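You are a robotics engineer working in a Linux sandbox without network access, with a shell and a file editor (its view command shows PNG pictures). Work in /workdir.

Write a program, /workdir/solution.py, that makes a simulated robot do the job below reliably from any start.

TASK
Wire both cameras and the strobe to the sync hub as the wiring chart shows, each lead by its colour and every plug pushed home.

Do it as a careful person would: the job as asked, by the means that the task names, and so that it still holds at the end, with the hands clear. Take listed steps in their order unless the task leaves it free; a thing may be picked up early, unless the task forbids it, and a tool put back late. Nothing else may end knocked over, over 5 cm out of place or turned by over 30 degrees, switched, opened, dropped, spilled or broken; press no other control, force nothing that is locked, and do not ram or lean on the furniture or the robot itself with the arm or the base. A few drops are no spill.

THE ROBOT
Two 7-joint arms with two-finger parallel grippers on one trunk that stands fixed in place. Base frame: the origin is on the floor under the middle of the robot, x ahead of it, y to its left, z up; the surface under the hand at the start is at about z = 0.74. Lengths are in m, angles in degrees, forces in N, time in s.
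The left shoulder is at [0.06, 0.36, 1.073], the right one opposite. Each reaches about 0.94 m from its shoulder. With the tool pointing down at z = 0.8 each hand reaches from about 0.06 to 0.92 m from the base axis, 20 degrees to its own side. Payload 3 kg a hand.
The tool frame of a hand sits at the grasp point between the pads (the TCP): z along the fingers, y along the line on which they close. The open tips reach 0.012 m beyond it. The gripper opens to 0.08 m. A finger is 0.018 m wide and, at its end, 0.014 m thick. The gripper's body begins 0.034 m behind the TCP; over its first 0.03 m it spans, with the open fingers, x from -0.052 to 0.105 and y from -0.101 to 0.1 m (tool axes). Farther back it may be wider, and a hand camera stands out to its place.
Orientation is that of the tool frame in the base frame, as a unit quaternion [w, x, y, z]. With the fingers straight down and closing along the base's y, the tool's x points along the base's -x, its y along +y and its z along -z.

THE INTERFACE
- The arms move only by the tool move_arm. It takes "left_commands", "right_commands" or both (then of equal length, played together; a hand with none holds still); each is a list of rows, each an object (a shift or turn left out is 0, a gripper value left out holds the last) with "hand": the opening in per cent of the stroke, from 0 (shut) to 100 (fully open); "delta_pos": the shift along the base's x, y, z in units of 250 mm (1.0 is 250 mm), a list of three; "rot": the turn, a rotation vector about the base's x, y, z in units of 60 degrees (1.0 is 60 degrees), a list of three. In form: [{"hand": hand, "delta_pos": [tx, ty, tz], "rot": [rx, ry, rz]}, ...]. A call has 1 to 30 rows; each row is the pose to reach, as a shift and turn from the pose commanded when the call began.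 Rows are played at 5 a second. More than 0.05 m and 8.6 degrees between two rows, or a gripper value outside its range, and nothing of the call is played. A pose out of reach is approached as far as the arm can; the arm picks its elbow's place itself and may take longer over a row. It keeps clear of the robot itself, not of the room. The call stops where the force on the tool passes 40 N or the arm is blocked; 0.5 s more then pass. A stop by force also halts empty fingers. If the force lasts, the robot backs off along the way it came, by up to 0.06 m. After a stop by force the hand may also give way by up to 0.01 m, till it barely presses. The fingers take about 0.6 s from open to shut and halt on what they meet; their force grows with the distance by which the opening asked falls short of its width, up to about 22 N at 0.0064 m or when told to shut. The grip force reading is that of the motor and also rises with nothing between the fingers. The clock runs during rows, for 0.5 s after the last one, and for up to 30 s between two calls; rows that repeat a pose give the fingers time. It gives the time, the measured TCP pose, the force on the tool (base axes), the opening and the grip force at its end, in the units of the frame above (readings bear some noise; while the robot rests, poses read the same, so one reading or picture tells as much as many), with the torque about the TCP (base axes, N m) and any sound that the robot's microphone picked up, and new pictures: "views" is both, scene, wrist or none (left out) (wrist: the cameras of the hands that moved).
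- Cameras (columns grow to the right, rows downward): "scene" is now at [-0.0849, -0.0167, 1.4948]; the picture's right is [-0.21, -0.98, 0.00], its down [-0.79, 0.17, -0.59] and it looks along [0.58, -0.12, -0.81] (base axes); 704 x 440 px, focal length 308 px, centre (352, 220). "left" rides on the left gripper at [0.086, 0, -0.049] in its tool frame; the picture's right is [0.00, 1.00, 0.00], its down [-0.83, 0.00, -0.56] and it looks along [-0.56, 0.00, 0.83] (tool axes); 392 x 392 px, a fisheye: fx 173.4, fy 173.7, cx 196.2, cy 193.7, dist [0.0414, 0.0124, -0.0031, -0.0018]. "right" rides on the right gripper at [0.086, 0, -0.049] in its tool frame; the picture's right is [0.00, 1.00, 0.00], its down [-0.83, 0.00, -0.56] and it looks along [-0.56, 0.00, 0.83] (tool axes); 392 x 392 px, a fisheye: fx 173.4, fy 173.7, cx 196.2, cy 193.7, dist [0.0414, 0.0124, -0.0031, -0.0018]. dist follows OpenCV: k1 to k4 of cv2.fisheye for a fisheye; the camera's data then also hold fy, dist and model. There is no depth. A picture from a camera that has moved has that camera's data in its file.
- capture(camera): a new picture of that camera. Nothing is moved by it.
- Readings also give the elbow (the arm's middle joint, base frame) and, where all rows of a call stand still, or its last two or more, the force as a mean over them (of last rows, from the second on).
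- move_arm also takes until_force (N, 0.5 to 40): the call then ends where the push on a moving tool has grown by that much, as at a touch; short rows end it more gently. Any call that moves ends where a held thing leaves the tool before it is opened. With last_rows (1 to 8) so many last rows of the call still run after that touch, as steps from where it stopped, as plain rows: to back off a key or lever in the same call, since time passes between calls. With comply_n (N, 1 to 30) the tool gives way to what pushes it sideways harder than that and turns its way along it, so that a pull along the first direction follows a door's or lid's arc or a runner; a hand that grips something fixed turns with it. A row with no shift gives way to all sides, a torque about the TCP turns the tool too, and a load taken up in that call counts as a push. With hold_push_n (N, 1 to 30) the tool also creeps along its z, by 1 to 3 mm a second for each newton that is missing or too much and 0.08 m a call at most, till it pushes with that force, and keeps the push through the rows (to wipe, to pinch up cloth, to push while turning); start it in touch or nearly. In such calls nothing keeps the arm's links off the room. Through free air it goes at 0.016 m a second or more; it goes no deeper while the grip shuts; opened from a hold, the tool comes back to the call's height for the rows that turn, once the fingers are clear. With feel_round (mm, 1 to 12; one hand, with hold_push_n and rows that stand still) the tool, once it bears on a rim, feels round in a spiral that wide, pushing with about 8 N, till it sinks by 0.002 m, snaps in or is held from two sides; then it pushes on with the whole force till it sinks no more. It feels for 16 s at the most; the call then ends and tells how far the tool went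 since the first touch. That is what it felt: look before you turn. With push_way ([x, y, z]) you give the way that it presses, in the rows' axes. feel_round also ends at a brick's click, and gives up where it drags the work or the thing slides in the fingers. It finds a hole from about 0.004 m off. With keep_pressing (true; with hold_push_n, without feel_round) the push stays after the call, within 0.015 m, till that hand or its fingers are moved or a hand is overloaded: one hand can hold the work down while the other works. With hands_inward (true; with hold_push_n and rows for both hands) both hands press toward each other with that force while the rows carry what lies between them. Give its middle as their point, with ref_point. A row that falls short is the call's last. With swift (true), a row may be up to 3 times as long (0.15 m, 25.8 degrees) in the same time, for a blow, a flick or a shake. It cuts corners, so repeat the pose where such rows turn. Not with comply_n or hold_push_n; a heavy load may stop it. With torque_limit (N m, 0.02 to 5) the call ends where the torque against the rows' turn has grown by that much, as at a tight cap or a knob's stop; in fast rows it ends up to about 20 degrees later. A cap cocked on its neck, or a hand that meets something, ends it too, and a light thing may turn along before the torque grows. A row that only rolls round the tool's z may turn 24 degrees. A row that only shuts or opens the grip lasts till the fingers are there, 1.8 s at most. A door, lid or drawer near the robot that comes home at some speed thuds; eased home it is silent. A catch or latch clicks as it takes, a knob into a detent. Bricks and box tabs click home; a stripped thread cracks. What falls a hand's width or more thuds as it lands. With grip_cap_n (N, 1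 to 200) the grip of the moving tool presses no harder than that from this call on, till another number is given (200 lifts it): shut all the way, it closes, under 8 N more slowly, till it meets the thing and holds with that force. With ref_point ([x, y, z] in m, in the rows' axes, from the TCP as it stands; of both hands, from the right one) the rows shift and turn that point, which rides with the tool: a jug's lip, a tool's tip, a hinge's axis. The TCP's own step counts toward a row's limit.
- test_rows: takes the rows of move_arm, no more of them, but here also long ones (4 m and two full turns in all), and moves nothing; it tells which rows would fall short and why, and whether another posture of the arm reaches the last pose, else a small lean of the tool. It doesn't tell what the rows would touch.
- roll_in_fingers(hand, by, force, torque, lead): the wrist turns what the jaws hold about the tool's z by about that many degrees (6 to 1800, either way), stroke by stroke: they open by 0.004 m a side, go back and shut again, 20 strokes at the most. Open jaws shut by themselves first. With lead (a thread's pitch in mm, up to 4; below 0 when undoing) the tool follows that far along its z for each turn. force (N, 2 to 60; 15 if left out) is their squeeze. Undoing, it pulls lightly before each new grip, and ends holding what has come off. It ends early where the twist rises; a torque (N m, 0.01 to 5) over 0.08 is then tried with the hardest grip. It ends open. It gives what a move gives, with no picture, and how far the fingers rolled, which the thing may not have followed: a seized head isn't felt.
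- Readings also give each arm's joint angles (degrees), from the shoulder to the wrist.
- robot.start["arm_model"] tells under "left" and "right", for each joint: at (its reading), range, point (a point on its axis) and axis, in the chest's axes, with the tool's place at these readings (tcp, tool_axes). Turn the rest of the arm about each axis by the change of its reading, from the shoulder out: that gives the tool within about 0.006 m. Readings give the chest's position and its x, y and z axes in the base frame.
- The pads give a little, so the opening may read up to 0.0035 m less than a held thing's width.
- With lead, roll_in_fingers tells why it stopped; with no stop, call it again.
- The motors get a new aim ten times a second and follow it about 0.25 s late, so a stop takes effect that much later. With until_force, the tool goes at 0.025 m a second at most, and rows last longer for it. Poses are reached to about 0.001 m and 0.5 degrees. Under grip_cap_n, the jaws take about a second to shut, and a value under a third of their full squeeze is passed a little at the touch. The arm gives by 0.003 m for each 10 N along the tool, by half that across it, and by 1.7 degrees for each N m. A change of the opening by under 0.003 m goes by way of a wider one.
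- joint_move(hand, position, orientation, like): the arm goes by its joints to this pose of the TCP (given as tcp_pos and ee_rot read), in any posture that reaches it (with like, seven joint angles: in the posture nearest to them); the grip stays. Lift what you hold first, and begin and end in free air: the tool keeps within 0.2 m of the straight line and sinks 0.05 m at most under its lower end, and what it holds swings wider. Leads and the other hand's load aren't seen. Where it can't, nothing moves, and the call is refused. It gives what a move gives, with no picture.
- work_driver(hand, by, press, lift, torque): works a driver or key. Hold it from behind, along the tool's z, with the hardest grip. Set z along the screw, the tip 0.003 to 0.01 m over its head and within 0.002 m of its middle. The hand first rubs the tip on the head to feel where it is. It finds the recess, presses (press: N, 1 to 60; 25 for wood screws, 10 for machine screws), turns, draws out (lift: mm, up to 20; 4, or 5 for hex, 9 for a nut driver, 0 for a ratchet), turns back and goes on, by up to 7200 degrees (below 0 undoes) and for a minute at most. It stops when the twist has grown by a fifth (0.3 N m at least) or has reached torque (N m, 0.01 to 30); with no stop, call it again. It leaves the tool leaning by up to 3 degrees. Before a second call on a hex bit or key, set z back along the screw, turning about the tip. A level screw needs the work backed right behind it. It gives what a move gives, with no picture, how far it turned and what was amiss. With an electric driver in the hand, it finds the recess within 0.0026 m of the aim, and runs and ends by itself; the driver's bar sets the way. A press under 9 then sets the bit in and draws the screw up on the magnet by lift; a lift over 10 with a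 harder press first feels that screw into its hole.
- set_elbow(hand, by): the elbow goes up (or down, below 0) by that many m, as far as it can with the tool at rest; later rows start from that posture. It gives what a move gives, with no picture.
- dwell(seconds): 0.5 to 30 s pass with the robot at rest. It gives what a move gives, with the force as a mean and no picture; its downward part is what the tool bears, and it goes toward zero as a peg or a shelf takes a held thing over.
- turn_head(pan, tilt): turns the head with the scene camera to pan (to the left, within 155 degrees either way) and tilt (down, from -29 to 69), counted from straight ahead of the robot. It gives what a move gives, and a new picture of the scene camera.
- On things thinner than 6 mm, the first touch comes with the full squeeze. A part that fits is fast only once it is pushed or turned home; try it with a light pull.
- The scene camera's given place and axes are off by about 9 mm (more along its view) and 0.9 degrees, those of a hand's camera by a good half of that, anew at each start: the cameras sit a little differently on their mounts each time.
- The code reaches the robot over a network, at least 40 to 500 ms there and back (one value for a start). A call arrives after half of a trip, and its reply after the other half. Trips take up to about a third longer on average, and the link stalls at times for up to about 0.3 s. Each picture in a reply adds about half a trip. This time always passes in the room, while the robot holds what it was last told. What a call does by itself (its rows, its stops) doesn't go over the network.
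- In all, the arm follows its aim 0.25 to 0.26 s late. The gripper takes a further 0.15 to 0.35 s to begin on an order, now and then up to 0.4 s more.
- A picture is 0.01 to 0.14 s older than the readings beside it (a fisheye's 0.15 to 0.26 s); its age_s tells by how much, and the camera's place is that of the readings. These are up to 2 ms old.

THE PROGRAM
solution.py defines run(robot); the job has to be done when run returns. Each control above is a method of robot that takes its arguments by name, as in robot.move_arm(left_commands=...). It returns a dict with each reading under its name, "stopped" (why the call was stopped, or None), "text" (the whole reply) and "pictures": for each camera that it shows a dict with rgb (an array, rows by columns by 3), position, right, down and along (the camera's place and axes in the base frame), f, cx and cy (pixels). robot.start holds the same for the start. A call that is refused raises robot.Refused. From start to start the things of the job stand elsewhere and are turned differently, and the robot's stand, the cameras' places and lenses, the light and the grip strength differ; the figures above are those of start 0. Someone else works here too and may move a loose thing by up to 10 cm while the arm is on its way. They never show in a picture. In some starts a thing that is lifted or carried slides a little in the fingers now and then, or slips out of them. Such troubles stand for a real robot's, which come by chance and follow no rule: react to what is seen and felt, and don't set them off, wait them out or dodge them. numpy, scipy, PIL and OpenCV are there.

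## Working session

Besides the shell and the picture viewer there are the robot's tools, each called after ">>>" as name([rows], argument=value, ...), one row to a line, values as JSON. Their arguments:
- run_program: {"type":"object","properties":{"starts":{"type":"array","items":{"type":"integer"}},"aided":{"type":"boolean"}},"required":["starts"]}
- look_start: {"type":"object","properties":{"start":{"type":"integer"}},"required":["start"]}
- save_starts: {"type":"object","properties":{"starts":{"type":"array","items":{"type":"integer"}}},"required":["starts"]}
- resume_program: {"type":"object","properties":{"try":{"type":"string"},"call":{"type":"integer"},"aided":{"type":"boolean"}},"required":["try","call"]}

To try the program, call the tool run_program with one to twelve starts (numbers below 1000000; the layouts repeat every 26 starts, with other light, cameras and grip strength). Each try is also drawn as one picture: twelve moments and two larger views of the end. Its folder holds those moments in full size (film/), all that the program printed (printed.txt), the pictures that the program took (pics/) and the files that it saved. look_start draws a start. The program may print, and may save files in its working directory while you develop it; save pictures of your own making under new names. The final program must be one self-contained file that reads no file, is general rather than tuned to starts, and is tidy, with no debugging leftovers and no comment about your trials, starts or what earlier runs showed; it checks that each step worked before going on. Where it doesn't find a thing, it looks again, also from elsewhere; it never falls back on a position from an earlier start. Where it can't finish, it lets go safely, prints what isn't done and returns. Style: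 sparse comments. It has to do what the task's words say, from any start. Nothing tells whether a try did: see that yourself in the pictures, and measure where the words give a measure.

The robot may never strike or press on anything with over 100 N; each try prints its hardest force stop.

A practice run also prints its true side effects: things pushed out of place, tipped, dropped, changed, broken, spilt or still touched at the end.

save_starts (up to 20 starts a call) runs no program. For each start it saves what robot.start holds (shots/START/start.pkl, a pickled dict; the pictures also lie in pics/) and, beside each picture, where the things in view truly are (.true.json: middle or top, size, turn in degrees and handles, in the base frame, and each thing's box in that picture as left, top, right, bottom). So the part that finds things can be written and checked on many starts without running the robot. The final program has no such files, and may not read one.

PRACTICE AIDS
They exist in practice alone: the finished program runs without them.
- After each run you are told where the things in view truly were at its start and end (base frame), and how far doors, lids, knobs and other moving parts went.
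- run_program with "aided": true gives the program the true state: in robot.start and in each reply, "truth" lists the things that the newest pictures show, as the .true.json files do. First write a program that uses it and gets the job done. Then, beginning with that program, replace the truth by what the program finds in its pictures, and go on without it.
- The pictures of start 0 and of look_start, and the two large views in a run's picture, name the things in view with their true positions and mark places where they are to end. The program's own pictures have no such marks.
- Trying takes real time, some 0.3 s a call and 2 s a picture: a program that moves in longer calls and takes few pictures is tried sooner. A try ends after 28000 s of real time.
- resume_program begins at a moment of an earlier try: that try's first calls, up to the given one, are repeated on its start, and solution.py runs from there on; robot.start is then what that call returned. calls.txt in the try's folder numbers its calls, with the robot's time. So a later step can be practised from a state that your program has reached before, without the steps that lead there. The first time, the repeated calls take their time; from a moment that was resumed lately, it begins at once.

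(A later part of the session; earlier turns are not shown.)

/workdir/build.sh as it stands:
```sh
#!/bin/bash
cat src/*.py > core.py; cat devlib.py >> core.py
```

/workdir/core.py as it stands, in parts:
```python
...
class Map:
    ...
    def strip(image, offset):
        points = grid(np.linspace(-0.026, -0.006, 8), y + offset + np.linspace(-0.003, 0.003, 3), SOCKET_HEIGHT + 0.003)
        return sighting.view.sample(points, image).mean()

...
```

```bash
cd /workdir && cmp solution.py final_v3.py && echo same && wc solution.py && ls runs | tail -14 && grep -n "open(\|import \|STEP_LIMIT\|#" solution.py | head -80
```

```text
same
 1609  9182 79561 solution.py
037_start122
037_start123
038_start124
038_start125
038_start128
038_start129
038_start130
038_start131
038_start134
038_start135
038_start142
038_start143
038_start148
038_start149
7:from collections import namedtuple
8:from contextlib import suppress
9:from functools import lru_cache
10:from itertools import product
12:import cv2
13:import numpy as np
14:from scipy import ndimage, sparse
15:from scipy.optimize import least_squares, minimize
16:from scipy.spatial import KDTree
17:from scipy.spatial.distance import cdist
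18:from scipy.spatial.transform import Rotation
23:STEP_LIMIT = 70
37:# The y of the two sockets that a lead joins, the left one first.
41:# A lead's hue (degrees) and saturation; its plug's width, height, opening when gripped and metal tip; its length.
55:# Lettering on the faces: word, y, z, width, height (mm).
147:# Finding the rig
264:# Seeing the leads
419:        # A way that is much shorter than the cable has cut across a bight.
567:# Moving the arms
763:# Room for the hand
880:# The leads' layout
1066:        # A plug that is carried past the other end folds the cable.
1099:            # Once let go, a short end swings into line with the long one.
1133:# The job
1149:    # Looking
1210:    # Choosing
1267:    # Handling
1453:    # Drawing leads out of the way
1544:    # The whole
1581:        for _ in range(STEP_LIMIT):
```

```bash
cd /workdir && for s in 128 130 135; do echo "=== $s"; cat runs/038_start$s/printed.txt | head -120; grep -n -i "stop" runs/038_start$s/calls.txt | grep -v -i "until_force\|touch" | head -10; done
```

```text
=== 128
A yellow plug is in its socket.
A yellow plug is in its socket.
A red plug is in its socket.
A red plug is in its socket.
Setback: something is in the way at the white plug.
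A blue plug is in its socket.
Setback: the lead is caught.
A blue plug is in its socket.
Setback: the lead is caught.
Setback: the fingers do not hold just the green cable.
Setback: the fingers do not hold just the green cable.
Setback: the fingers do not hold just the green cable.
Setback: the fingers do not hold just the green cable.
A white plug is in its socket.
Setback: the fingers do not hold just the green cable.
A white plug is in its socket.
Setback: the lead is caught.
A blue plug is in its socket.
Setback: the lead is caught.
Setback: the lead is caught.
Setback: something is in the way at the green cable.
Setback: the lead is caught.
Setback: something is in the way at the green cable.
Setback: the right arm fell short.
A blue plug is in its socket.
A green plug is in its socket.
A green plug is in its socket.
All five leads are wired.
=== 130
A yellow plug is in its socket.
A yellow plug is in its socket.
A red plug is in its socket.
A red plug is in its socket.
Setback: something is in the way at the green cable.
A blue plug is in its socket.
Setback: the blue plug was gripped too high.
A blue plug is in its socket.
Setback: the fingers do not hold just the white cable.
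Setback: the white cable is not where it seemed to be.
A white plug is in its socket.
A white plug is in its socket.
A green plug is in its socket.
A green plug is in its socket.
All five leads are wired.
=== 135
A white plug is in its socket.
A white plug is in its socket.
A blue plug is in its socket.
A blue plug is in its socket.
A yellow plug is in its socket.
A yellow plug is in its socket.
A green plug is in its socket.
A green plug is in its socket.
A red plug is in its socket.
A red plug is in its socket.
All five leads are wired.
```

View /workdir/runs/038_start128/film.png

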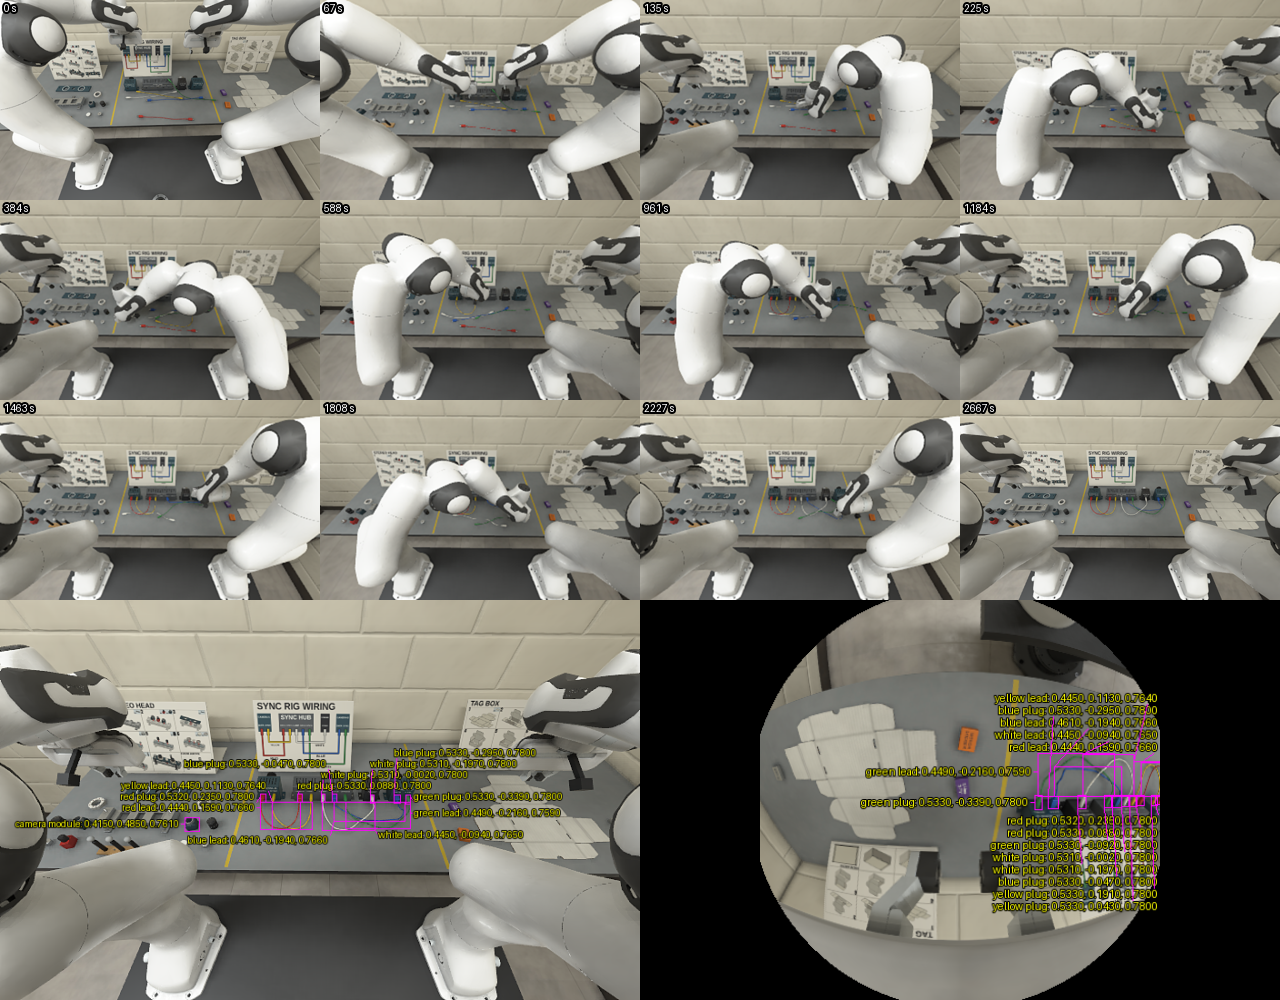

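```bash
cd /workdir && ls runs/038_start130 && head -c 1500 runs/038_start130/calls.txt; echo; for s in 130 135; do echo "== $s"; awk -F'stopped' 'NF>1{print $2}' runs/038_start$s/calls.txt | cut -c1-60 | sed 's/[0-9.]\+/N/g' | sort | uniq -c; done
```

```text
calls.txt
film
film.png
pics
printed.txt
solution.py
1 2.8 s joint_move
2 4.3 s joint_move
3 5.6 s turn_head
4 9.8 s joint_move
5 11.4 s move_arm
6 11.4 s capture
7 13.7 s move_arm
8 13.7 s capture
9 15.9 s move_arm
10 16.0 s capture
11 18.2 s move_arm
12 18.3 s capture
13 20.5 s move_arm
14 20.6 s capture
15 21.6 s move_arm
16 24.0 s joint_move
17 26.0 s joint_move
18 27.6 s move_arm
19 27.6 s capture
20 29.8 s move_arm
21 29.9 s capture
22 32.1 s move_arm
23 32.2 s capture
24 34.4 s move_arm
25 34.5 s capture
26 36.7 s move_arm
27 36.8 s capture
28 37.8 s move_arm
29 39.6 s joint_move
30 55.8 s joint_move
31 57.4 s move_arm
32 57.5 s capture
33 59.7 s move_arm
34 59.8 s capture
35 62.0 s move_arm
36 62.0 s capture
37 64.3 s move_arm
38 64.3 s capture
39 66.6 s move_arm
40 66.6 s capture
41 67.6 s move_arm
42 69.9 s joint_move
43 71.9 s joint_move
44 73.5 s move_arm
45 73.6 s capture
46 75.8 s move_arm
47 75.8 s capture
48 78.1 s move_arm
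49 78.1 s capture
50 80.4 s move_arm
51 80.4 s capture
52 82.7 s move_arm
53 82.7 s capture
54 83.7 s move_arm
55 85.7 s joint_move
56 101.6 s joint_move
57 104.2 s joint_move
58 104.3 s capture
59 104.4 s capture
60 117.8 s joint_move
61 120.6 s joint_move
62 122.7 s move_arm
63 122.8 s capture
64 124.3 s move_arm
65 128.1 s move_arm
66 130.1 s move_arm
67 139.6 s move_arm
68 141.3 s move_arm
69 143.1 s move_arm
70 145.2 s joint_move
71 147.9 s joint_move
72 147.9 s capture
73 148.0 s capture
74 156.9 s joint_move
75 159.1 s joint_move
76 160.7 s move_arm
77 160.8 s capture
78 162.3 s move_a
== 130
== 135
```

```bash
cd /workdir && sed -n 567,762p solution.py
```

```text
# Moving the arms

Pose = namedtuple("Pose", "point axes")


def hand_pose(point, yaw, tilt=0.0):
    """Fingers down and leaning toward yaw by tilt, the hand's camera on the side away from yaw."""
    return Pose(np.array(point, float), turn(Z, yaw) @ turn(Y, -tilt) @ np.diag([-1.0, 1.0, -1.0]))


def shifted(pose, by):
    return Pose(pose.point + by, pose.axes)


def turn_between(start, end):
    return Rotation.from_matrix(end @ start.T).as_rotvec()


def interpolate(start, poses, step, angle):
    """Poses from start through the given ones, at most step (m) and angle (degrees) apart."""
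    path = []
    for end in poses:
        shift, spin = end.point - start.point, turn_between(start.axes, end.axes)
        count = int(max(np.linalg.norm(shift) / step, np.degrees(np.linalg.norm(spin)) / angle)) + 1
        for share in np.arange(1, count + 1) / count:
            path.append(Pose(start.point + share * shift, Rotation.from_rotvec(share * spin).as_matrix() @ start.axes))
        start = end
    return path


class Linkage:
    """One arm's kinematics in the base frame."""

    def __init__(self, start, side):
        model = start["arm_model"][side]
        chest, origin = np.array(start["chest axes"]).T, np.array(start["chest position"])
        self.zero = np.array(model["at"])
        self.low, self.high = np.array(model["range"]).T
        self.points = np.array(model["point"]) @ chest.T + origin
        self.axes = np.array(model["axis"]) @ chest.T
        self.axes /= np.linalg.norm(self.axes, axis=1, keepdims=True)
        self.tool = Pose(chest @ model["tcp"] + origin, chest @ np.array(model["tool_axes"]).T)

    def forward(self, joints):
        """The tool's pose, the Jacobian and a point on each joint."""
        turns = Rotation.from_rotvec(self.axes * np.radians(joints - self.zero)[:, None]).as_matrix()
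        spin, shift, points, axes = np.eye(3), np.zeros(3), np.zeros((7, 3)), np.zeros((7, 3))
        for i in range(7):
            points[i], axes[i] = spin @ self.points[i] + shift, spin @ self.axes[i]
            spin = spin @ turns[i]
            shift = points[i] - spin @ self.points[i]
        tool = Pose(spin @ self.tool.point + shift, spin @ self.tool.axes)
        return tool, np.hstack([np.cross(axes, tool.point - points), axes]).T, points

    def solve(self, pose, joints, rounds=40, free=np.ones(7)):
        """Joint angles for a pose by the shortest steps of the free joints, or None."""
        for _ in range(rounds):
            tool, jacobian, _ = self.forward(joints)
            error = np.concatenate([pose.point - tool.point, turn_between(tool.axes, pose.axes)])
            if np.linalg.norm(error) < 0.002:
                return joints
            jacobian = jacobian * free
            change = np.degrees(jacobian.T @ np.linalg.solve(jacobian @ jacobian.T + 1e-5 * np.eye(6), error))
            joints = joints + change * min(1, 20 / np.abs(change).max())
        return None

    def margin(self, joints):
        return min((joints - self.low).min(), (self.high - joints).min())

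    def posture(self, pose, swivel=0.0):
        """An elbow-up posture for a pose with the third joint at swivel, or None."""
        reach = pose.point - self.points[0]
        swing = bearing(reach) * np.sign(self.axes[0, 2])
        joints = np.array([swing - 0.8 * swivel, 25, swivel, 120, 0, 35, 0])
        tool = self.forward(joints)[0]
        joints[6] += np.degrees(turn_between(tool.axes, pose.axes) @ self.forward(joints)[1][3:, 6])
        joints = self.solve(pose, joints, free=np.array([1, 1, 0, 1, 1, 1, 1]))
        if joints is not None:
            middle = (self.low[6] + self.high[6]) / 2
            joints[6] = middle + wrap(joints[6] - middle)
        return joints

    def strain(self, joints, poses):
        """How awkward it is to go through poses from a posture; inf where it cannot be done."""
        strain = 0
        for pose in interpolate(poses[0], poses, 0.025, 6):
            after = self.solve(pose, joints, rounds=5)
            if after is None or self.margin(after) < 3 or after[3] < 38:
                return np.inf
            strain += np.sum(((after - joints) / 25) ** 2) + ramp(self.margin(after), 20, 3) + ramp(after[3], 55, 38)
            joints = after
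        return strain


class Arm:
    """One arm with its hand and camera, commanded in the rig's frame."""

    def __init__(self, robot, side):
        self.robot, self.side, self.sign = robot, side, SIDES[side]
        self.linkage = Linkage(robot.start, side)
        self.reading = robot.start
        self.frame = Frame(z=BENCH_HEIGHT)
        self.mount = np.zeros(6)
        self.grip = min(self.opening, STROKE)

    @property
    def pose(self):
        w, *vector = self.reading[self.side + "_ee_rot"]
        axes = Rotation.from_quat([*vector, w]).as_matrix()
        return Pose(self.frame.point(self.reading[self.side + "_tcp_pos"]), self.frame.axes.T @ axes)

    @property
    def opening(self):
        return self.reading[self.side + "_opening"]

    @property
    def joints(self):
        return np.array(self.reading[self.side + "_joint angles"])

    @property
    def heard_snap(self):
        return any(line.startswith("heard") and "snap" in line for line in self.reading["text"].splitlines())

    def in_base(self, pose):
        return Pose(self.frame.origin + self.frame.axes @ pose.point, self.frame.axes @ pose.axes)

    def rows(self, path):
        start = self.in_base(self.pose)
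        return [{"hand": 100 * self.grip / STROKE,
                 "delta_pos": ((pose.point - start.point) / 0.25).tolist(),
                 "rot": (np.degrees(turn_between(start.axes, pose.axes)) / 60).tolist()}
                for pose in map(self.in_base, path)]

    def play(self, path, **options):
        try:
            self.reading = self.robot.move_arm(**{self.side + "_commands": self.rows(path)}, **options)
        except self.robot.Refused as refusal:
            raise Trouble(f"the {self.side} arm cannot move so: {refusal}") from None
        return self.reading["stopped"]

    def move(self, *poses, grip=None, step=0.04, hold=0, **options):
        """Go through poses. With until_force, tells whether the hand met something on the way."""
        self.grip = self.grip if grip is None else grip
        path = interpolate(self.pose, poses or [self.pose], step, 8)
        path += path[-1:] * hold
        for first in range(0, len(path), 30):
            stopped = self.play(path[first:first + 30], **options)
            if stopped and "until_force" in options:
                return True
            if stopped and poses:
                raise Trouble(f"the {self.side} arm was stopped: {stopped}")
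        if poses and np.linalg.norm(self.pose.point - path[-1].point) > 0.012:
            raise Trouble(f"the {self.side} arm fell short")
        return False

    def press(self, rows, **options):
        """Push toward the devices. Tells whether a plug was heard to snap in."""
        self.play([self.pose] * rows, hold_push_n=15, push_way=self.frame.axes[:, 0].tolist(), **options)
        return self.heard_snap

    def jump(self, pose, joints=None):
        """Go to a pose in free air by the joints."""
        goal = self.in_base(pose)
        joints = self.linkage.posture(goal) if joints is None else joints
        if joints is None:
            raise Unfeasible(f"a pose is beyond the {self.side} arm's reach")
        *vector, w = Rotation.from_matrix(goal.axes).as_quat().tolist()
        try:
            self.reading = self.robot.joint_move(
                hand=self.side, position=goal.point.tolist(), orientation=[w, *vector],
                like=np.clip(joints, self.linkage.low, self.linkage.high).tolist())
        except self.robot.Refused as refusal:
            raise Unfeasible(f"the {self.side} arm cannot get there: {refusal}") from None
        if self.reading["stopped"]:
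            raise Trouble(f"the {self.side} arm was stopped: {self.reading['stopped']}")

    def plan(self, poses):
        """The least awkward posture at the first pose for going through all of them, and its strain."""
        poses = [self.in_base(pose) for pose in poses]
        choices = [(np.inf, None)]
        if min(self.sign * pose.point[1] for pose in poses) > -0.28:
            for swivel in (0, 25, -25, 50):
                joints = self.linkage.posture(poses[0], swivel)
                if joints is not None:
                    choices.append((self.linkage.strain(joints, poses) + abs(swivel) / 25, joints))
        return min(choices, key=lambda choice: choice[0])

    def look(self):
        return View(self.robot.capture(camera=self.side)["pictures"][self.side], self.frame, self.mount)

    def park(self):
        point = self.frame.point([0.36, 0.54 * self.sign, BENCH_HEIGHT + 0.33])
        if np.linalg.norm(self.pose.point - point) > 0.02:
            self.jump(hand_pose(point, 0))
```

```bash
cd /workdir && sed -n 1133,1609p solution.py
```

```text
# The job

class Job:
    def __init__(self, robot):
        self.robot = robot
        self.arms = [Arm(robot, side) for side in SIDES]
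        self.sockets = None
        self.tapes = None
        self.layout = None
        self.felt = {}
        self.pressed = set()
        self.phantoms = []
        self.attempts = []
        self.setbacks = dict.fromkeys(LEADS, 0)
        self.snag_force = 6

    # Looking

    def survey(self):
        """Find the rig and the chart with the head camera, then measure the rig with both hands."""
        for arm in self.arms:
            arm.park()
        for pan, tilt in ((0, 50), (12, 44), (-12, 44), (0, 58)):
            picture = self.robot.turn_head(pan=pan, tilt=tilt)["pictures"]["scene"]
            rough, match = locate_rig(picture)
            try:
                if match < 0.35:
                    raise Trouble("the devices are not in view")
                self.sockets = read_chart(picture, rough)
                return self.measure_rig(rough)
            except Trouble as trouble:
                print(f"Looking again: {trouble}.")
        raise Trouble("the devices or the chart were not found")

    def measure_rig(self, frame):
        for _ in range(3):
            rough = frame
            pictures = [entry for arm in self.arms for entry in self.scan_faces(arm, rough)]
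            frame, mounts, words = calibrate(pictures, rough)
            if words >= 12 and np.linalg.norm(frame.origin - rough.origin) < 0.03:
                for arm in self.arms:
                    arm.frame, arm.mount = frame, mounts[arm.side]
                return
        raise Trouble("the devices cannot be measured")

    def scan_faces(self, arm, frame):
        arm.frame = frame
        views = [(-0.055, 0.03, 0, 8), (-0.07, 0, 45, 5), (-0.055, -0.12, 0, 8), (-0.07, -0.03, -45, 5),
                 (-0.1, -0.06, -85, 0)]
        arm.jump(hand_pose([-0.11, LOOKOUTS[arm.side], 0.19], 0))
        pictures = []
        for x, outward, yaw, tilt in views:
            arm.move(hand_pose([x, LOOKOUTS[arm.side] + arm.sign * outward, 0.12], arm.sign * yaw, tilt), hold=2)
            pictures.append((arm.side, arm.look().picture))
        arm.move(shifted(arm.pose, 0.05 * Z))
        arm.park()
        return pictures

    def look_from(self, x, outward=0.0):
        """Both hands' views from above the bench."""
        for arm in sorted(self.arms, key=lambda arm: arm.pose.point[2]):
            arm.jump(hand_pose([x, LOOKOUTS[arm.side] + arm.sign * outward, 0.19], 0, -4))
        views = [arm.look() for arm in self.arms]
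        if self.tapes is None:
            self.tapes = Map([Sighting(view) for view in views], height=0).tapes()
        return [Sighting(view, self.tapes) for view in views]

    def take_stock(self):
        sightings = self.look_from(-0.125)
        layout = Layout(self.sockets, self.arms[0].frame, sightings)
        if not layout.find_plugs(sightings, [Map(sightings)], self.felt, self.phantoms):
            sightings = self.look_from(-0.04, -0.02)
            maps = [Map(sightings, high=(DEVICE_DEPTH, 0.39), height=floor + 0.007) for floor in (0, DEVICE_HEIGHT)]
            layout.find_plugs(sightings, maps, self.felt, self.phantoms)
        layout.trace_cables()
        self.layout = layout

    # Choosing

    def tried(self, what, point, radius=0.04):
        return sum(name == what and np.linalg.norm(point - place) < radius for name, place in self.attempts)

    def order(self):
        """The unfinished leads: a started one first, then those on top and with the fewest others in their way."""
        def cost(colour):
            if layout.seated(colour):
                return self.setbacks[colour] - 5
            keep_out = layout.keep_out(colour)
            in_way = sum(layout.intruding_part(other, keep_out) is not None
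                         for other in layout.untouched() if other != colour)
            depth = -np.median(np.append(layout.courses[colour][:, 0], -0.3))
            return self.setbacks[colour] + 4 * layout.burden(colour) + in_way + 10 * depth

        layout = self.layout
        return sorted(filter(layout.vacant, LEADS), key=cost)

    def steps(self, colour):
        """What could be done next to get a lead wired, as (action, plug or spot, ...), the most promising first."""
        layout, loops = self.layout, self.layout.keep_out()
        ranked = [(-2, self.move_closer, plug) for plug in layout.loose_plugs() if plug.point[2] > DEVICE_HEIGHT]
        for other in layout.untouched():
            keep_out = loops if other == colour else layout.keep_out(colour)
            spot = layout.intruding_part(other, keep_out)
            if spot is not None:
                ranked.append((1.5 * layout.burden(other) + 3 * spot[0], self.draw_out, Plug(other, spot, 0), keep_out))
        zone = 0 * loops if layout.seated(colour) else loops
        for plug in layout.loose[colour]:
            if grasps(plug, layout.filled):
                aftermath = layout.aftermath(plug)
                cost = 4.2 + 25 * layout.crowding(plug) + aftermath
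                cramped = 0 if layout.seated(colour) else layout.cramped(plug.point)
                ranked += [(cost, self.plug_in, plug), (cost + 3.5, self.move_closer, plug),
                           (9 - 4 * cramped + 0.1 * aftermath, self.draw_out, plug, zone)]
            else:
                ranked.append((1 + plug.point[0], self.draw_out, plug, zone))
        if len(layout.loose[colour]) < len(layout.vacant(colour)) and len(layout.courses[colour]):
            ranked.append((3, self.draw_out, Plug(colour, layout.courses[colour][-1], 0), zone))
        ranked.sort(key=lambda step: step[0] + 3 * self.tried((step[1], step[2].colour), step[2].point, 0.025))
        return [step[1:] for step in ranked]

    def take_route(self, routes, grip):
        """Of (poses, label) pairs, choose the one that an arm follows best and go to its start."""
        plans = [(*arm.plan(poses), arm, poses, label) for arm in self.arms for poses, label in routes]
        plans = sorted((plan for plan in plans if plan[0] < np.inf), key=lambda plan: plan[0])
        for _, joints, arm, poses, label in plans:
            with suppress(Unfeasible):
                for other in self.arms:
                    if other is not arm:
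                        other.park()
                arm.jump(poses[0], joints)
                arm.grip = grip
                return arm, poses, label
        raise Unfeasible

    # Handling

    def set_down(self, arm, pose, what, slack=0.003):
        """Lower the fingers gently round something."""
        above = at_height(pose, max(pose.point[2] + 0.018, 0.06))
        arm.move(at_height(pose, max(arm.pose.point[2], above.point[2])), above, step=0.03, hold=1)
        heights = [*np.linspace(0.018, 0.006, 5), *np.linspace(0.004, 0, 6)]
        if arm.move(*[shifted(pose, height * Z) for height in heights], step=0.005, until_force=3):
            if arm.pose.point[2] > pose.point[2] + slack:
                raise Trouble(f"something is in the way at {what}")
            arm.move(shifted(arm.pose, 0.0005 * Z))

    def shut_on(self, arm, pose, colour):
        self.set_down(arm, pose, f"the {colour} plug")
        arm.move(grip=0, hold=2)

    def check_grip(self, arm, colour):
        if abs(arm.opening - LEADS[colour].grip) > 0.0012:
            raise Trouble(f"the fingers do not hold the {colour} plug squarely")

    def tip_over(self, arm, lead):
        """Roll a gripped plug onto its broad side: the fingertips drag its top, whose edge rises between them."""
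        held = arm.pose
        way = np.copysign(1, held.axes[0, 1] * (-0.17 - held.point[0])) * held.axes[:, 1]
        over = shifted(held, (lead.width + 0.004) * Z - 0.004 * way)
        arm.move(grip=lead.width + 0.003, hold=2)
        arm.move(at_height(held, over.point[2]), step=0.01)
        arm.move(over, grip=0.01, hold=3)
        if arm.move(shifted(over, -0.012 * Z), step=0.001, until_force=2):
            arm.play([shifted(arm.pose, 0.001 * max(row, 0) * way) for row in range(-1, 26)], hold_push_n=5)

    def check_hold(self, arm, width):
        if arm.opening < 0.4 * width:
            raise Trouble("the lead slipped out of the fingers")

    def carry(self, arm, route):
        """Take what the hand holds along a route; if the lead catches, put it back."""
        origin, held = arm.pose, arm.opening
        stopped = arm.move(*route, step=0.02, until_force=self.snag_force)
        self.check_hold(arm, held)
        if stopped:
            self.snag_force = min(self.snag_force + 2, 12)
            self.lay_down(arm, origin)
            raise Trouble("the lead is caught")

    def lay_down(self, arm, pose):
        height = max(arm.pose.point[2], pose.point[2] + 0.03)
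        arm.move(at_height(arm.pose, height), at_height(pose, height), step=0.02, until_force=15)
        descent = [at_height(arm.pose, pose.point[2] + height) for height in (0.006, 0.004, 0.003, 0.002, 0.001)]
        arm.move(*descent, step=0.004, until_force=3)
        self.let_go(arm)

    def let_go(self, arm, opening=0.014):
        """Open and rise clear of the devices."""
        arm.move(grip=min(max(arm.opening + FINGER_PLAY, arm.grip, opening), STROKE), hold=2)
        above = at_height(arm.pose, max(arm.pose.point[2] + 0.02, 0.115))
        arm.move(above, hover(above), step=0.03)

    def carry_route(self, plug, grasp, goal):
        """Hand poses that lift a plug and bring it over goal, turning it the way that keeps its cable uncurled."""
        natural = 90 * self.layout.side(plug)
        chord = natural + wrap(bearing(plug.point - self.layout.other_end(plug)) - natural)
        heading = chord + wrap(plug.heading - chord)
        height = max(plug.point[2] + 0.025, 0.066)
        stops = [plug.point * [1, 1, 0] + height * Z, goal.point * [1, 1, 0] + 0.066 * Z]
        if plug.point[2] > DEVICE_HEIGHT:
            stops.insert(1, np.array([-0.11, plug.point[1], height]))
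        shares = np.linspace(0, 1, 7)
        points = np.array([np.interp(shares, np.linspace(0, 1, len(stops)), line) for line in np.transpose(stops)]).T
        headings, pitches = heading + shares * (goal.heading - heading), plug.pitch * (shares == 0)
        return [grasp.pose(Plug(plug.colour, *place)) for place in zip(points, headings, pitches)]

    def fetch(self, plug, goal):
        """Take a plug and bring it over a goal pose. Gives the arm and its grasp."""
        routes = []
        for grasp in grasps(plug, self.layout.filled):
            pose = grasp.pose(plug)
            routes.append(([hover(pose), *close_views(pose), pose, *self.carry_route(plug, grasp, goal),
                            grasp.pose(goal), shifted(grasp.pose(goal), 0.03 * X)], grasp.flipped))
        arm, poses, flipped = self.take_route(routes, LEADS[plug.colour].width + FINGER_PLAY)
        self.attempts.append(("hold", plug.point))
        sightings = []
        for pose in poses[1:3]:
            arm.move(pose, hold=2)
            sightings.append(Sighting(arm.look(), self.tapes))
        try:
            plug = sight_plug(plug, sightings)
        except Trouble:
            self.phantoms.append(plug)
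            raise
        maps = [Map([sighting], plug.point - 0.05, plug.point + 0.05, plug.point[2] - 0.003) for sighting in sightings]
        for nearby in maps:
            nearby.add_tips(self.layout.loose_plugs(but=plug.colour))
        grasp = self.grip_plug(arm, plug, flipped, maps)
        self.carry(arm, self.carry_route(plug, grasp, goal))
        return arm, grasp

    def grip_plug(self, arm, plug, flipped, maps):
        """Shut the fingers on a plug where they have most room, over a cable that lies beside it. Gives the grasp."""
        def clutter(pose):
            prints = finger_prints(pose, lead.width, FINGER_PLAY)
            return np.array([nearby.read(prints, obstacles(plug.colour)) for nearby in maps])

        def cost(grasp):
            pose = grasp.pose(plug)
            return clutter(pose).mean() + 5 * abs(grasp.offset[0] + 0.004) + 0.1 * self.tried("grip", pose.point, 0.003)

        lead = LEADS[plug.colour]
        choices = [grasp for along in (-0.004, -0.01, 0.0) for grasp in grasps(plug, self.layout.filled, along)
                   if grasp.flipped == flipped]
        if not choices:
            raise Trouble(f"there is no room to take the {plug.colour} plug")
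        grasp = min(choices, key=cost)
        pose = grasp.pose(plug)
        self.attempts.append(("grip", pose.point))
        if np.percentile(clutter(pose), 93, axis=1).max() > 0.5:
            pose = shifted(pose, 0.0022 * Z)
        self.shut_on(arm, pose, plug.colour)
        if lead.width > lead.height and abs(arm.opening - lead.grip + lead.width - lead.height) < 0.001:
            self.tip_over(arm, lead)
            raise Trouble(f"the {plug.colour} plug stood on its narrow side")
        self.check_grip(arm, plug.colour)
        return grasp._replace(offset=(arm.pose.point - plug.point) @ plug.axes * [1, 0, 1])

    def plug_in(self, plug):
        y = self.layout.socket_for(plug)
        seated = socket_plug(plug.colour, y)
        before = seated._replace(point=seated.point - (LEADS[plug.colour].tip + 0.012) * X)
        arm, grasp = self.fetch(plug, before)
        self.felt.setdefault(y, y)
        firm = grasp.offset[2] < 0.0122
        if not (firm and self.push_home(arm, grasp.pose(before), grasp.pose(seated))):
            arm.move(shifted(grasp.pose(before), -0.01 * X), step=0.005, until_force=15)
            self.lay_down(arm, grasp.pose(self.layout.free_place(before, y)))
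            raise Trouble(f"the {plug.colour} plug " + ("did not go home" if firm else "was gripped too high"))
        self.felt[y], self.snag_force = arm.pose.point[1], 6
        self.let_go(arm)
        print(f"A {plug.colour} plug is in its socket.")

    def push_home(self, arm, before, seat):
        """Feel a held plug into its socket and tell whether it has latched."""
        held = arm.opening
        if arm.move(before, step=0.01, until_force=self.snag_force):
            return False
        self.check_hold(arm, held)
        arm.move(shifted(seat, 0.003 * X), step=0.003, until_force=6)
        snapped = arm.heard_snap
        for width in (4, 7):
            self.check_hold(arm, held)
            if arm.press(4, feel_round=width) or snapped:
                return True
        self.check_hold(arm, held)
        if abs(arm.pose.point[0] - seat.point[0]) > 0.004:
            return False
        return arm.move(shifted(arm.pose, -0.003 * X), step=0.0003, until_force=5)

    def press_again(self, plug):
        """Take a plug in its socket and push it fully home, as a tug on its lead may have eased it out."""
        y = plug.point[1]
        plug = socket_plug(plug.colour, self.felt[y])
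        poses = [Grasp(flipped, 8, np.array([-0.009, 0, 0.008])).pose(plug) for flipped in (False, True)]
        routes = [([hover(pose), at_height(pose, 0.13), pose, shifted(pose, 0.01 * X)], pose) for pose in poses]
        arm, _, pose = self.take_route(routes, LEADS[plug.colour].width + FINGER_PLAY + 0.003)
        self.shut_on(arm, pose, plug.colour)
        if arm.opening < 2 * CABLE:
            del self.felt[y]
            raise Trouble(f"a {plug.colour} plug is not in its socket after all")
        self.check_grip(arm, plug.colour)
        arm.press(8)
        if arm.pose.point[0] - pose.point[0] < 0.002:
            self.pressed.add(y)
        self.let_go(arm)

    def move_plug(self, plug, goal):
        arm, grasp = self.fetch(plug, goal)
        self.lay_down(arm, grasp.pose(goal))

    def move_closer(self, plug):
        """Lay a plug down on the open bench nearer to its socket, where another grasp or arm can take it."""
        y = self.layout.socket_for(plug)
        turned = plug._replace(heading=60.0 * self.layout.side(plug))
        for share in (1, 0.6, 0.3):
            with suppress(Unfeasible):
                return self.move_plug(plug, self.layout.free_place(turned, plug.point[1] + share * (y - plug.point[1])))
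        raise Unfeasible

    # Drawing leads out of the way

    def draw_out(self, spot, keep_out):
        """Bring a part of a lead onto the open bench, outside a zone, by whichever hold does that best."""
        options = [*self.plug_options(spot, keep_out), *self.pinch_options(spot, keep_out),
                   *self.rake_options(spot, keep_out)]
        for _, action, *details in sorted(options, key=lambda option: option[0])[:24]:
            with suppress(Unfeasible):
                return action(*details)
        raise Unfeasible

    def hold_cost(self, colour, point):
        """The drawbacks of taking hold of a lead at a point; inside a finished loop it would hook that."""
        hooking = 0 if self.layout.seated(colour) else 4 * ramp(intrusion(point, self.layout.keep_out()), 0, 0.02)
        return hooking + 3 * self.layout.cramped(point) + 2 * self.tried("hold", point, 0.02)

    def plug_options(self, spot, keep_out):
        layout, course = self.layout, self.layout.courses[spot.colour]
        for plug in layout.loose[spot.colour]:
            if len(course) > 20 and grasps(plug, layout.filled):
                cost, shift = layout.best_move(spot, nearest_index(course, plug.point), keep_out)
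                point = (plug.point + shift) * [1, 1, 0] + LEADS[plug.colour].height / 2 * Z
                cost += 0.3 + 25 * layout.crowding(plug) + self.hold_cost(plug.colour, plug.point)
                yield cost, self.move_plug, plug, Plug(plug.colour, point, 90.0 * layout.side(plug))

    def pinch_options(self, spot, keep_out):
        layout, colour = self.layout, spot.colour
        for index, along in layout.holds(colour)[::4]:
            point = layout.courses[colour][index]
            cost, shift = layout.best_move(spot, index, keep_out)
            cost += self.hold_cost(colour, point)
            pinches = [pinch_pose(point, along + flip, layout.filled) for flip in (0, 180)]
            for pose, opening, skew in filter(None, pinches):
                swept = patch(pose, np.linspace(-0.012, 0.012, 7), np.linspace(-1, 1, 31) * (opening / 2 + 0.016))
                risk = 30 * layout.bench.read(swept, obstacles(colour)).mean() + (skew / 55) ** 2
                risk += 3 * ramp(distances(swept, layout.other_leads(colour)).min(), 0.005, 0.001)
                risk += 30 * layout.bench.read(finger_prints(pose, opening + 0.002), [colour]).mean()
                height = 0.035 if layout.seated(colour) else 0.018
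                down = Pose(pose.point + shift + height * Z, turn(Z, -skew) @ pose.axes)
                if clearance(down, RELEASE, layout.filled) > 0.004:
                    yield cost + risk, self.pinch, colour, pose, opening, down

    def rake_options(self, spot, keep_out):
        layout, colour = self.layout, spot.colour
        for index, _ in layout.holds(colour):
            point, choices = layout.courses[colour][index], []
            if point[0] < -0.07 or intrusion(point, layout.keep_out()) > 0:
                continue
            for behind in (0.009, 0.011, 0.013, 0.015, 0.018):
                pose = tip_pose(point + behind * X, 0, 16)
                if clearance(pose, 0, layout.filled) > 0.002:
                    room = min(clearance(shifted(pose, side * Y), 0, layout.filled) for side in (-0.005, 0.005))
                    clutter = layout.bench.read(finger_prints(pose, 0), obstacles(colour)).mean()
                    choices.append((1 + 150 * (0.018 - behind) + 200 * max(0.003 - room, 0) + 30 * clutter, pose))
            if choices:
                risk, pose = min(choices, key=lambda choice: choice[0])
                cost, shift = layout.best_move(spot, index, keep_out, grid([-0.1, -0.12, -0.14], point[1:2], point[2]))
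                yield cost + risk + self.hold_cost(colour, point), self.rake, colour, pose, shift

    def pinch(self, colour, pose, opening, down):
        """Take a cable between the fingertips and put it elsewhere.

        It is let go just above the bench and with a wide opening, so that it cannot catch behind a pad.
        """
        lifted = shifted(pose, 0.04 * Z)
        over = at_height(down, lifted.point[2])
        share = ramp(-0.11, lifted.point[0], min(over.point[0], lifted.point[0] - 0.001))
        clear = shifted(lifted, share * (over.point - lifted.point))
        way = [lifted, clear, Pose(clear.point, down.axes), over, down]
        arm, poses, _ = self.take_route([([hover(pose), at_height(pose, 0.11), pose, *way], None)], opening)
        self.attempts.append(("hold", pose.point))
        arm.move(poses[1], hold=2)
        centred = centre_on_cable(pose, colour, Sighting(arm.look(), self.tapes))
        self.set_down(arm, centred if clearance(centred, opening, self.layout.filled) > 0.002 else pose,
                      f"the {colour} cable", slack=0.006)
        arm.move(grip=0, hold=3)
        if not 0.001 < arm.opening < CABLE + 0.001:
            raise Trouble(f"the fingers do not hold just the {colour} cable")
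        self.carry(arm, way)
        self.let_go(arm, RELEASE)

    def rake(self, colour, pose, pull):
        """Set the shut fingertips behind a cable that runs close to the devices and pull it away from them."""
        arm, poses, _ = self.take_route([([hover(pose), at_height(pose, 0.11), pose, shifted(pose, pull)], None)], 0)
        self.attempts.append(("hold", pose.point))
        arm.move(poses[1])
        self.set_down(arm, shifted(pose, -0.0005 * Z), f"the {colour} cable", slack=0.006)
        arm.move(shifted(arm.pose, pull), step=0.01, until_force=self.snag_force)
        arm.move(shifted(arm.pose, 0.004 * X + 0.004 * Z))
        self.let_go(arm)

    # The whole

    def attempt(self, action, plug, *details):
        """Carry out an action, recovering from a setback. False if it cannot even be planned."""
        try:
            action(plug, *details)
        except Unfeasible:
            return False
        except Trouble as trouble:
            print(f"Setback: {trouble}.")
            self.setbacks[plug.colour] += 1
            self.clear_hands()
        self.attempts.append(((action, plug.colour), plug.point))
        return True

    def clear_hands(self):
        for arm, _ in product(self.arms, range(3)):
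            if arm.pose.point[2] < 0.14:
                with suppress(Trouble):
                    self.let_go(arm)

    def advance(self):
        """Look the bench over and take the next step. False once nothing is left to do."""
        self.take_stock()
        if any(map(self.layout.vacant, LEADS)):
            self.pressed.clear()
            if not any(self.attempt(*step) for colour in self.order() for step in self.steps(colour)):
                raise Trouble("no way is found to go on")
            return True
        plugs = [plug for colour in LEADS for plug in self.layout.seated(colour) if plug.point[1] not in self.pressed]
        for plug in sorted(plugs, key=lambda plug: plug.point[1]):
            self.attempt(self.press_again, plug)
        return bool(plugs)

    def work(self):
        self.survey()
        stalls = 0
        for _ in range(STEP_LIMIT):
            try:
                if not self.advance():
                    return
                stalls = 0
            except Trouble as trouble:
                stalls += 1
                if stalls > 2:
                    raise
                print(f"Looking again: {trouble}.")
                self.withdraw()
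        raise Trouble("the job takes too many steps")

    def withdraw(self):
        self.clear_hands()
        for arm in self.arms:
            with suppress(Trouble):
                arm.park()


def run(robot):
    job = Job(robot)
    try:
        job.work()
    except Trouble as trouble:
        print(f"Giving up: {trouble}.")
    job.withdraw()
    undone = [colour for colour in LEADS if job.layout is None or job.layout.vacant(colour)]
    print(f"Not wired: {', '.join(undone)}." if undone else "All five leads are wired.")
```

```bash
cd /workdir && python - <<'E'
import glob,re
for d in sorted(glob.glob('runs/038_start*')):
    L=[l.split() for l in open(d+'/calls.txt') if l.strip()]
    n=[l[3] for l in L]
    pairs=sum(1 for i in range(len(n)-1) if n[i]=='capture' and n[i+1]=='capture')
    extra=[' '.join(l) for l in L if len(l)>4]
    print(d,len(n),L[-1][1],'double looks',pairs,extra[:3])
E
cat dev.sh; cat lg.sh; ls
```

```text
runs/038_start124 416 1211.1 double looks 20 []
runs/038_start125 350 1044.9 double looks 16 []
runs/038_start128 1103 2667.0 double looks 66 []
runs/038_start129 465 1145.8 double looks 29 []
runs/038_start130 521 1230.7 double looks 26 []
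runs/038_start131 399 1033.1 double looks 19 []
runs/038_start134 393 1003.9 double looks 19 []
runs/038_start135 492 1322.3 double looks 25 []
runs/038_start142 426 1074.4 double looks 21 []
runs/038_start143 585 1533.1 double looks 33 []
runs/038_start148 422 1039.7 double looks 21 []
runs/038_start149 422 1165.4 double looks 20 []
#!/bin/bash
./build.sh; cat src/*.py devlib.py devhook.py > solution.py; [ -n "$1" ] && echo "STEP_LIMIT=$1" >> solution.py; python -c "compile(open('solution.py').read(),'s','exec')"
#!/bin/bash
# lg.sh run : short log
grep -v '^\S* t=\S*      <' runs/$1/log.txt | cut -c1-${2:-210}
build.sh
cal0.npz
cal0.py
cam.py
cases.pkl
core.py
crop.py
data.py
dev.sh
devhook.py
devlib.py
e1.py
e2.py
e3.py
e4.py
ed.py
exp2.py
exp3.py
exp4.py
exp5.py
exp6.py
explib.py
final_v1.py
final_v2.py
final_v3.py
ikid.py
kin.py
ld.py
lg.sh
mont.py
old_f_job.py.bak
pics
runs
sh.py
shots
solution.py
src
src_ctx4
src_ctx6
src_ctx7
st.py
start0
t1.py
t10.py
t11.py
t12.py
t13.py
t14.py
t15.py
t16.py
t17.py
t18.py
t19.py
t2.py
t20.py
t21.py
t22.py
t23.py
t24.py
t25.py
t26.py
t27.py
t28.py
t29.py
t3.py
t30.py
t31.py
t32.py
t33.py
t34.py
t35.py
t4.py
t5.py
t6.py
t7.py
t8.py
t9.py
v
```

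```bash
cd /workdir && sed -n 1,146p solution.py
```

```text
"""Wire two cameras and a strobe to the sync hub.

All planning is done in the rig frame: origin on the bench below the hub's LAMP socket,
x into the devices' common face, y to the left, z up. A plug's heading is the direction
of its tip about z, so 0 degrees points into a socket.
"""
from collections import namedtuple
from contextlib import suppress
from functools import lru_cache
from itertools import product

import cv2
import numpy as np
from scipy import ndimage, sparse
from scipy.optimize import least_squares, minimize
from scipy.spatial import KDTree
from scipy.spatial.distance import cdist
from scipy.spatial.transform import Rotation

SIDES = {"left": 1, "right": -1}
X, Y, Z = np.eye(3)

STEP_LIMIT = 70
STROKE = 0.08
FINGER_PLAY = 0.007
RELEASE = 0.045
SHOULDER = (0.06, 0.36)
LOOKOUTS = {"left": 0.13, "right": -0.23}

BENCH_HEIGHT = 0.74
BENCH_EDGE = -0.297
SOCKET_HEIGHT = 0.04
DEVICE_HEIGHT = 0.085
DEVICE_DEPTH = 0.062
DEVICES = [(0.172, 0.258), (-0.116, 0.116), (-0.224, -0.166), (-0.358, -0.272)]

# The y of the two sockets that a lead joins, the left one first.
LINKS = {"data A": (0.237, 0.09), "sync A": (0.193, 0.045), "lamp": (0.0, -0.195),
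         "data B": (-0.045, -0.293), "sync B": (-0.09, -0.337)}

# A lead's hue (degrees) and saturation; its plug's width, height, opening when gripped and metal tip; its length.
Lead = namedtuple("Lead", "hue saturation width height grip tip length")
LEADS = {
    "red": Lead(1, 0.65, 0.016, 0.014, 0.0153, 0.012, 0.3),
    "blue": Lead(221, 0.7, 0.016, 0.014, 0.0153, 0.012, 0.355),
    "yellow": Lead(48, 0.68, 0.012, 0.012, 0.0107, 0.013, 0.29),
    "green": Lead(127, 0.48, 0.012, 0.012, 0.0107, 0.013, 0.36),
    "white": Lead(None, 0, 0.013, 0.013, 0.0116, 0.009, 0.33),
}
PLUG_BODY = 0.029
PLUG_RELIEF = 0.01
CABLE = 0.004
LOOP_DEPTH = 0.145

# Lettering on the faces: word, y, z, width, height (mm).
WORDS = [
    ("CAMERA", 221.4, 75.9, 60.2, 10.0), ("DATA", 236.8, 60.1, 27.7, 7.9), ("SYNC", 193.0, 60.2, 28.6, 7.9),
    ("SYNC", 17.3, 76.0, 38.0, 10.1), ("HUB", -21.1, 76.0, 28.5, 10.0), ("DATA", 94.4, 60.3, 25.3, 7.2),
    ("SYNC", 49.6, 60.3, 25.4, 7.0), ("LAMP", -0.6, 60.3, 30.1, 8.0), ("DATA", -40.5, 60.3, 25.3, 7.2),
    ("SYNC", -85.3, 60.3, 25.4, 7.0), ("STROBE", -195.1, 76.2, 48.8, 8.3), ("POWER", -194.9, 60.3, 34.7, 6.9),
    ("CAMERA", -308.4, 75.9, 60.0, 10.0), ("DATA", -293.1, 60.1, 27.7, 7.9), ("SYNC", -336.9, 60.2, 28.6, 7.9),
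]


class Trouble(Exception):
    """A step did not work out."""


class Unfeasible(Trouble):
    """No arm can carry a step out; nothing has been touched."""


def turn(axis, degrees):
    return Rotation.from_rotvec(np.radians(degrees) * np.asarray(axis, float)).as_matrix()


def wrap(degrees):
    return (degrees + 180) % 360 - 180


def bearing(vector):
    return np.degrees(np.arctan2(vector[1], vector[0]))


def direction(heading):
    return np.array([np.cos(np.radians(heading)), np.sin(np.radians(heading)), 0.0])


def grid(xs, ys, z=0.0):
    return np.dstack([*np.meshgrid(xs, ys, indexing="ij"), np.full((len(xs), len(ys)), z)])


def ramp(value, low, high):
    return np.clip((value - low) / (high - low), 0, 1)


def blur(image, sigma):
    return cv2.GaussianBlur(image.astype(np.float32), (0, 0), sigma)


class Frame:
    """The rig's place in the robot's base frame."""

    def __init__(self, x=0.0, y=0.0, z=0.0, yaw=0.0):
        self.values = np.array([x, y, z, yaw])
        self.origin = self.values[:3]
        self.axes = turn(Z, yaw)

    def point(self, base_point):
        return (np.asarray(base_point) - self.origin) @ self.axes


class View:
    """A picture with its camera in a given frame; mount is the camera's shift (m) and turn (degrees)."""

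    def __init__(self, picture, frame, mount=np.zeros(6)):
        self.picture = picture
        axes = np.column_stack([picture["right"], picture["down"], picture["along"]])
        axes = frame.axes.T @ Rotation.from_matrix(axes).as_matrix()
        self.position = frame.point(picture["position"]) + axes @ mount[:3]
        self.axes = axes @ Rotation.from_rotvec(np.radians(mount[3:])).as_matrix()

    def project(self, points):
        p = self.picture
        local = (np.asarray(points) - self.position) @ self.axes
        if "dist" in p:
            radius = np.hypot(local[..., 0], local[..., 1]) + 1e-12
            angle = np.arctan2(radius, local[..., 2])
            bent = np.minimum(angle, 1.3) ** 2
            scale = angle * np.polyval([*p["dist"][::-1], 1], bent) / radius
        else:
            scale = 1 / np.maximum(local[..., 2], 1e-6)
        return local[..., :2] * scale[..., None] * [p["f"], p.get("fy", p["f"])] + [p["cx"], p["cy"]]

    def sees(self, points):
        """Whether points lie in a hand camera's field, short of the fingers."""
        sight = (points - self.position) @ self.axes
        return (sight[..., 2] > 0.48 * np.linalg.norm(sight, axis=-1)) & (sight[..., 1] < 0.29 * sight[..., 2])

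    def sample(self, points, image=None):
        """The picture, or an image of its size, at a grid of points."""
        image = self.picture["rgb"] if image is None else image
        pixels = self.project(points).astype(np.float32)
        return cv2.remap(image.astype(np.float32), pixels[..., 0], pixels[..., 1], cv2.INTER_LINEAR)
```

```bash
cd /workdir && cat t35.py && cat build.sh && ls runs/038_start128/pics | wc -l && ls runs/038_start128/pics | head -30
```

```text
from t31 import *
ims=[]
for a in sys.argv[1:]:
    r,s,ks=a.split(':');run=f'{r}_start{s}';recal(run);St=stocks(run)
    for k in map(int,ks.split(',')):
        j,S=job(run,St[k]);L=j.layout;c=j.order()[0]
        print([(p.point.round(3).tolist()[:2],round(float(25*L.crowding(p)),1),round(float(L.aftermath(p)),1),len(grasps(p,L.filled))) for p in L.loose[c]])
        ims.append(plan(j,S,f'{s}/{k}'))
sheet3(ims)
#!/bin/bash
cat src/*.py > core.py; cat devlib.py >> core.py
466
000_left.json
000_left.png
000_right.json
000_right.png
000_scene.json
000_scene.png
003_scene.json
003_scene.png
007_left.json
007_left.png
009_left.json
009_left.png
011_left.json
011_left.png
014_left.json
014_left.png
016_left.json
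016_left.png
022_right.json
022_right.png
025_right.json
025_right.png
027_right.json
027_right.png
029_right.json
029_right.png
032_right.json
032_right.png
038_left.json
038_left.png
```

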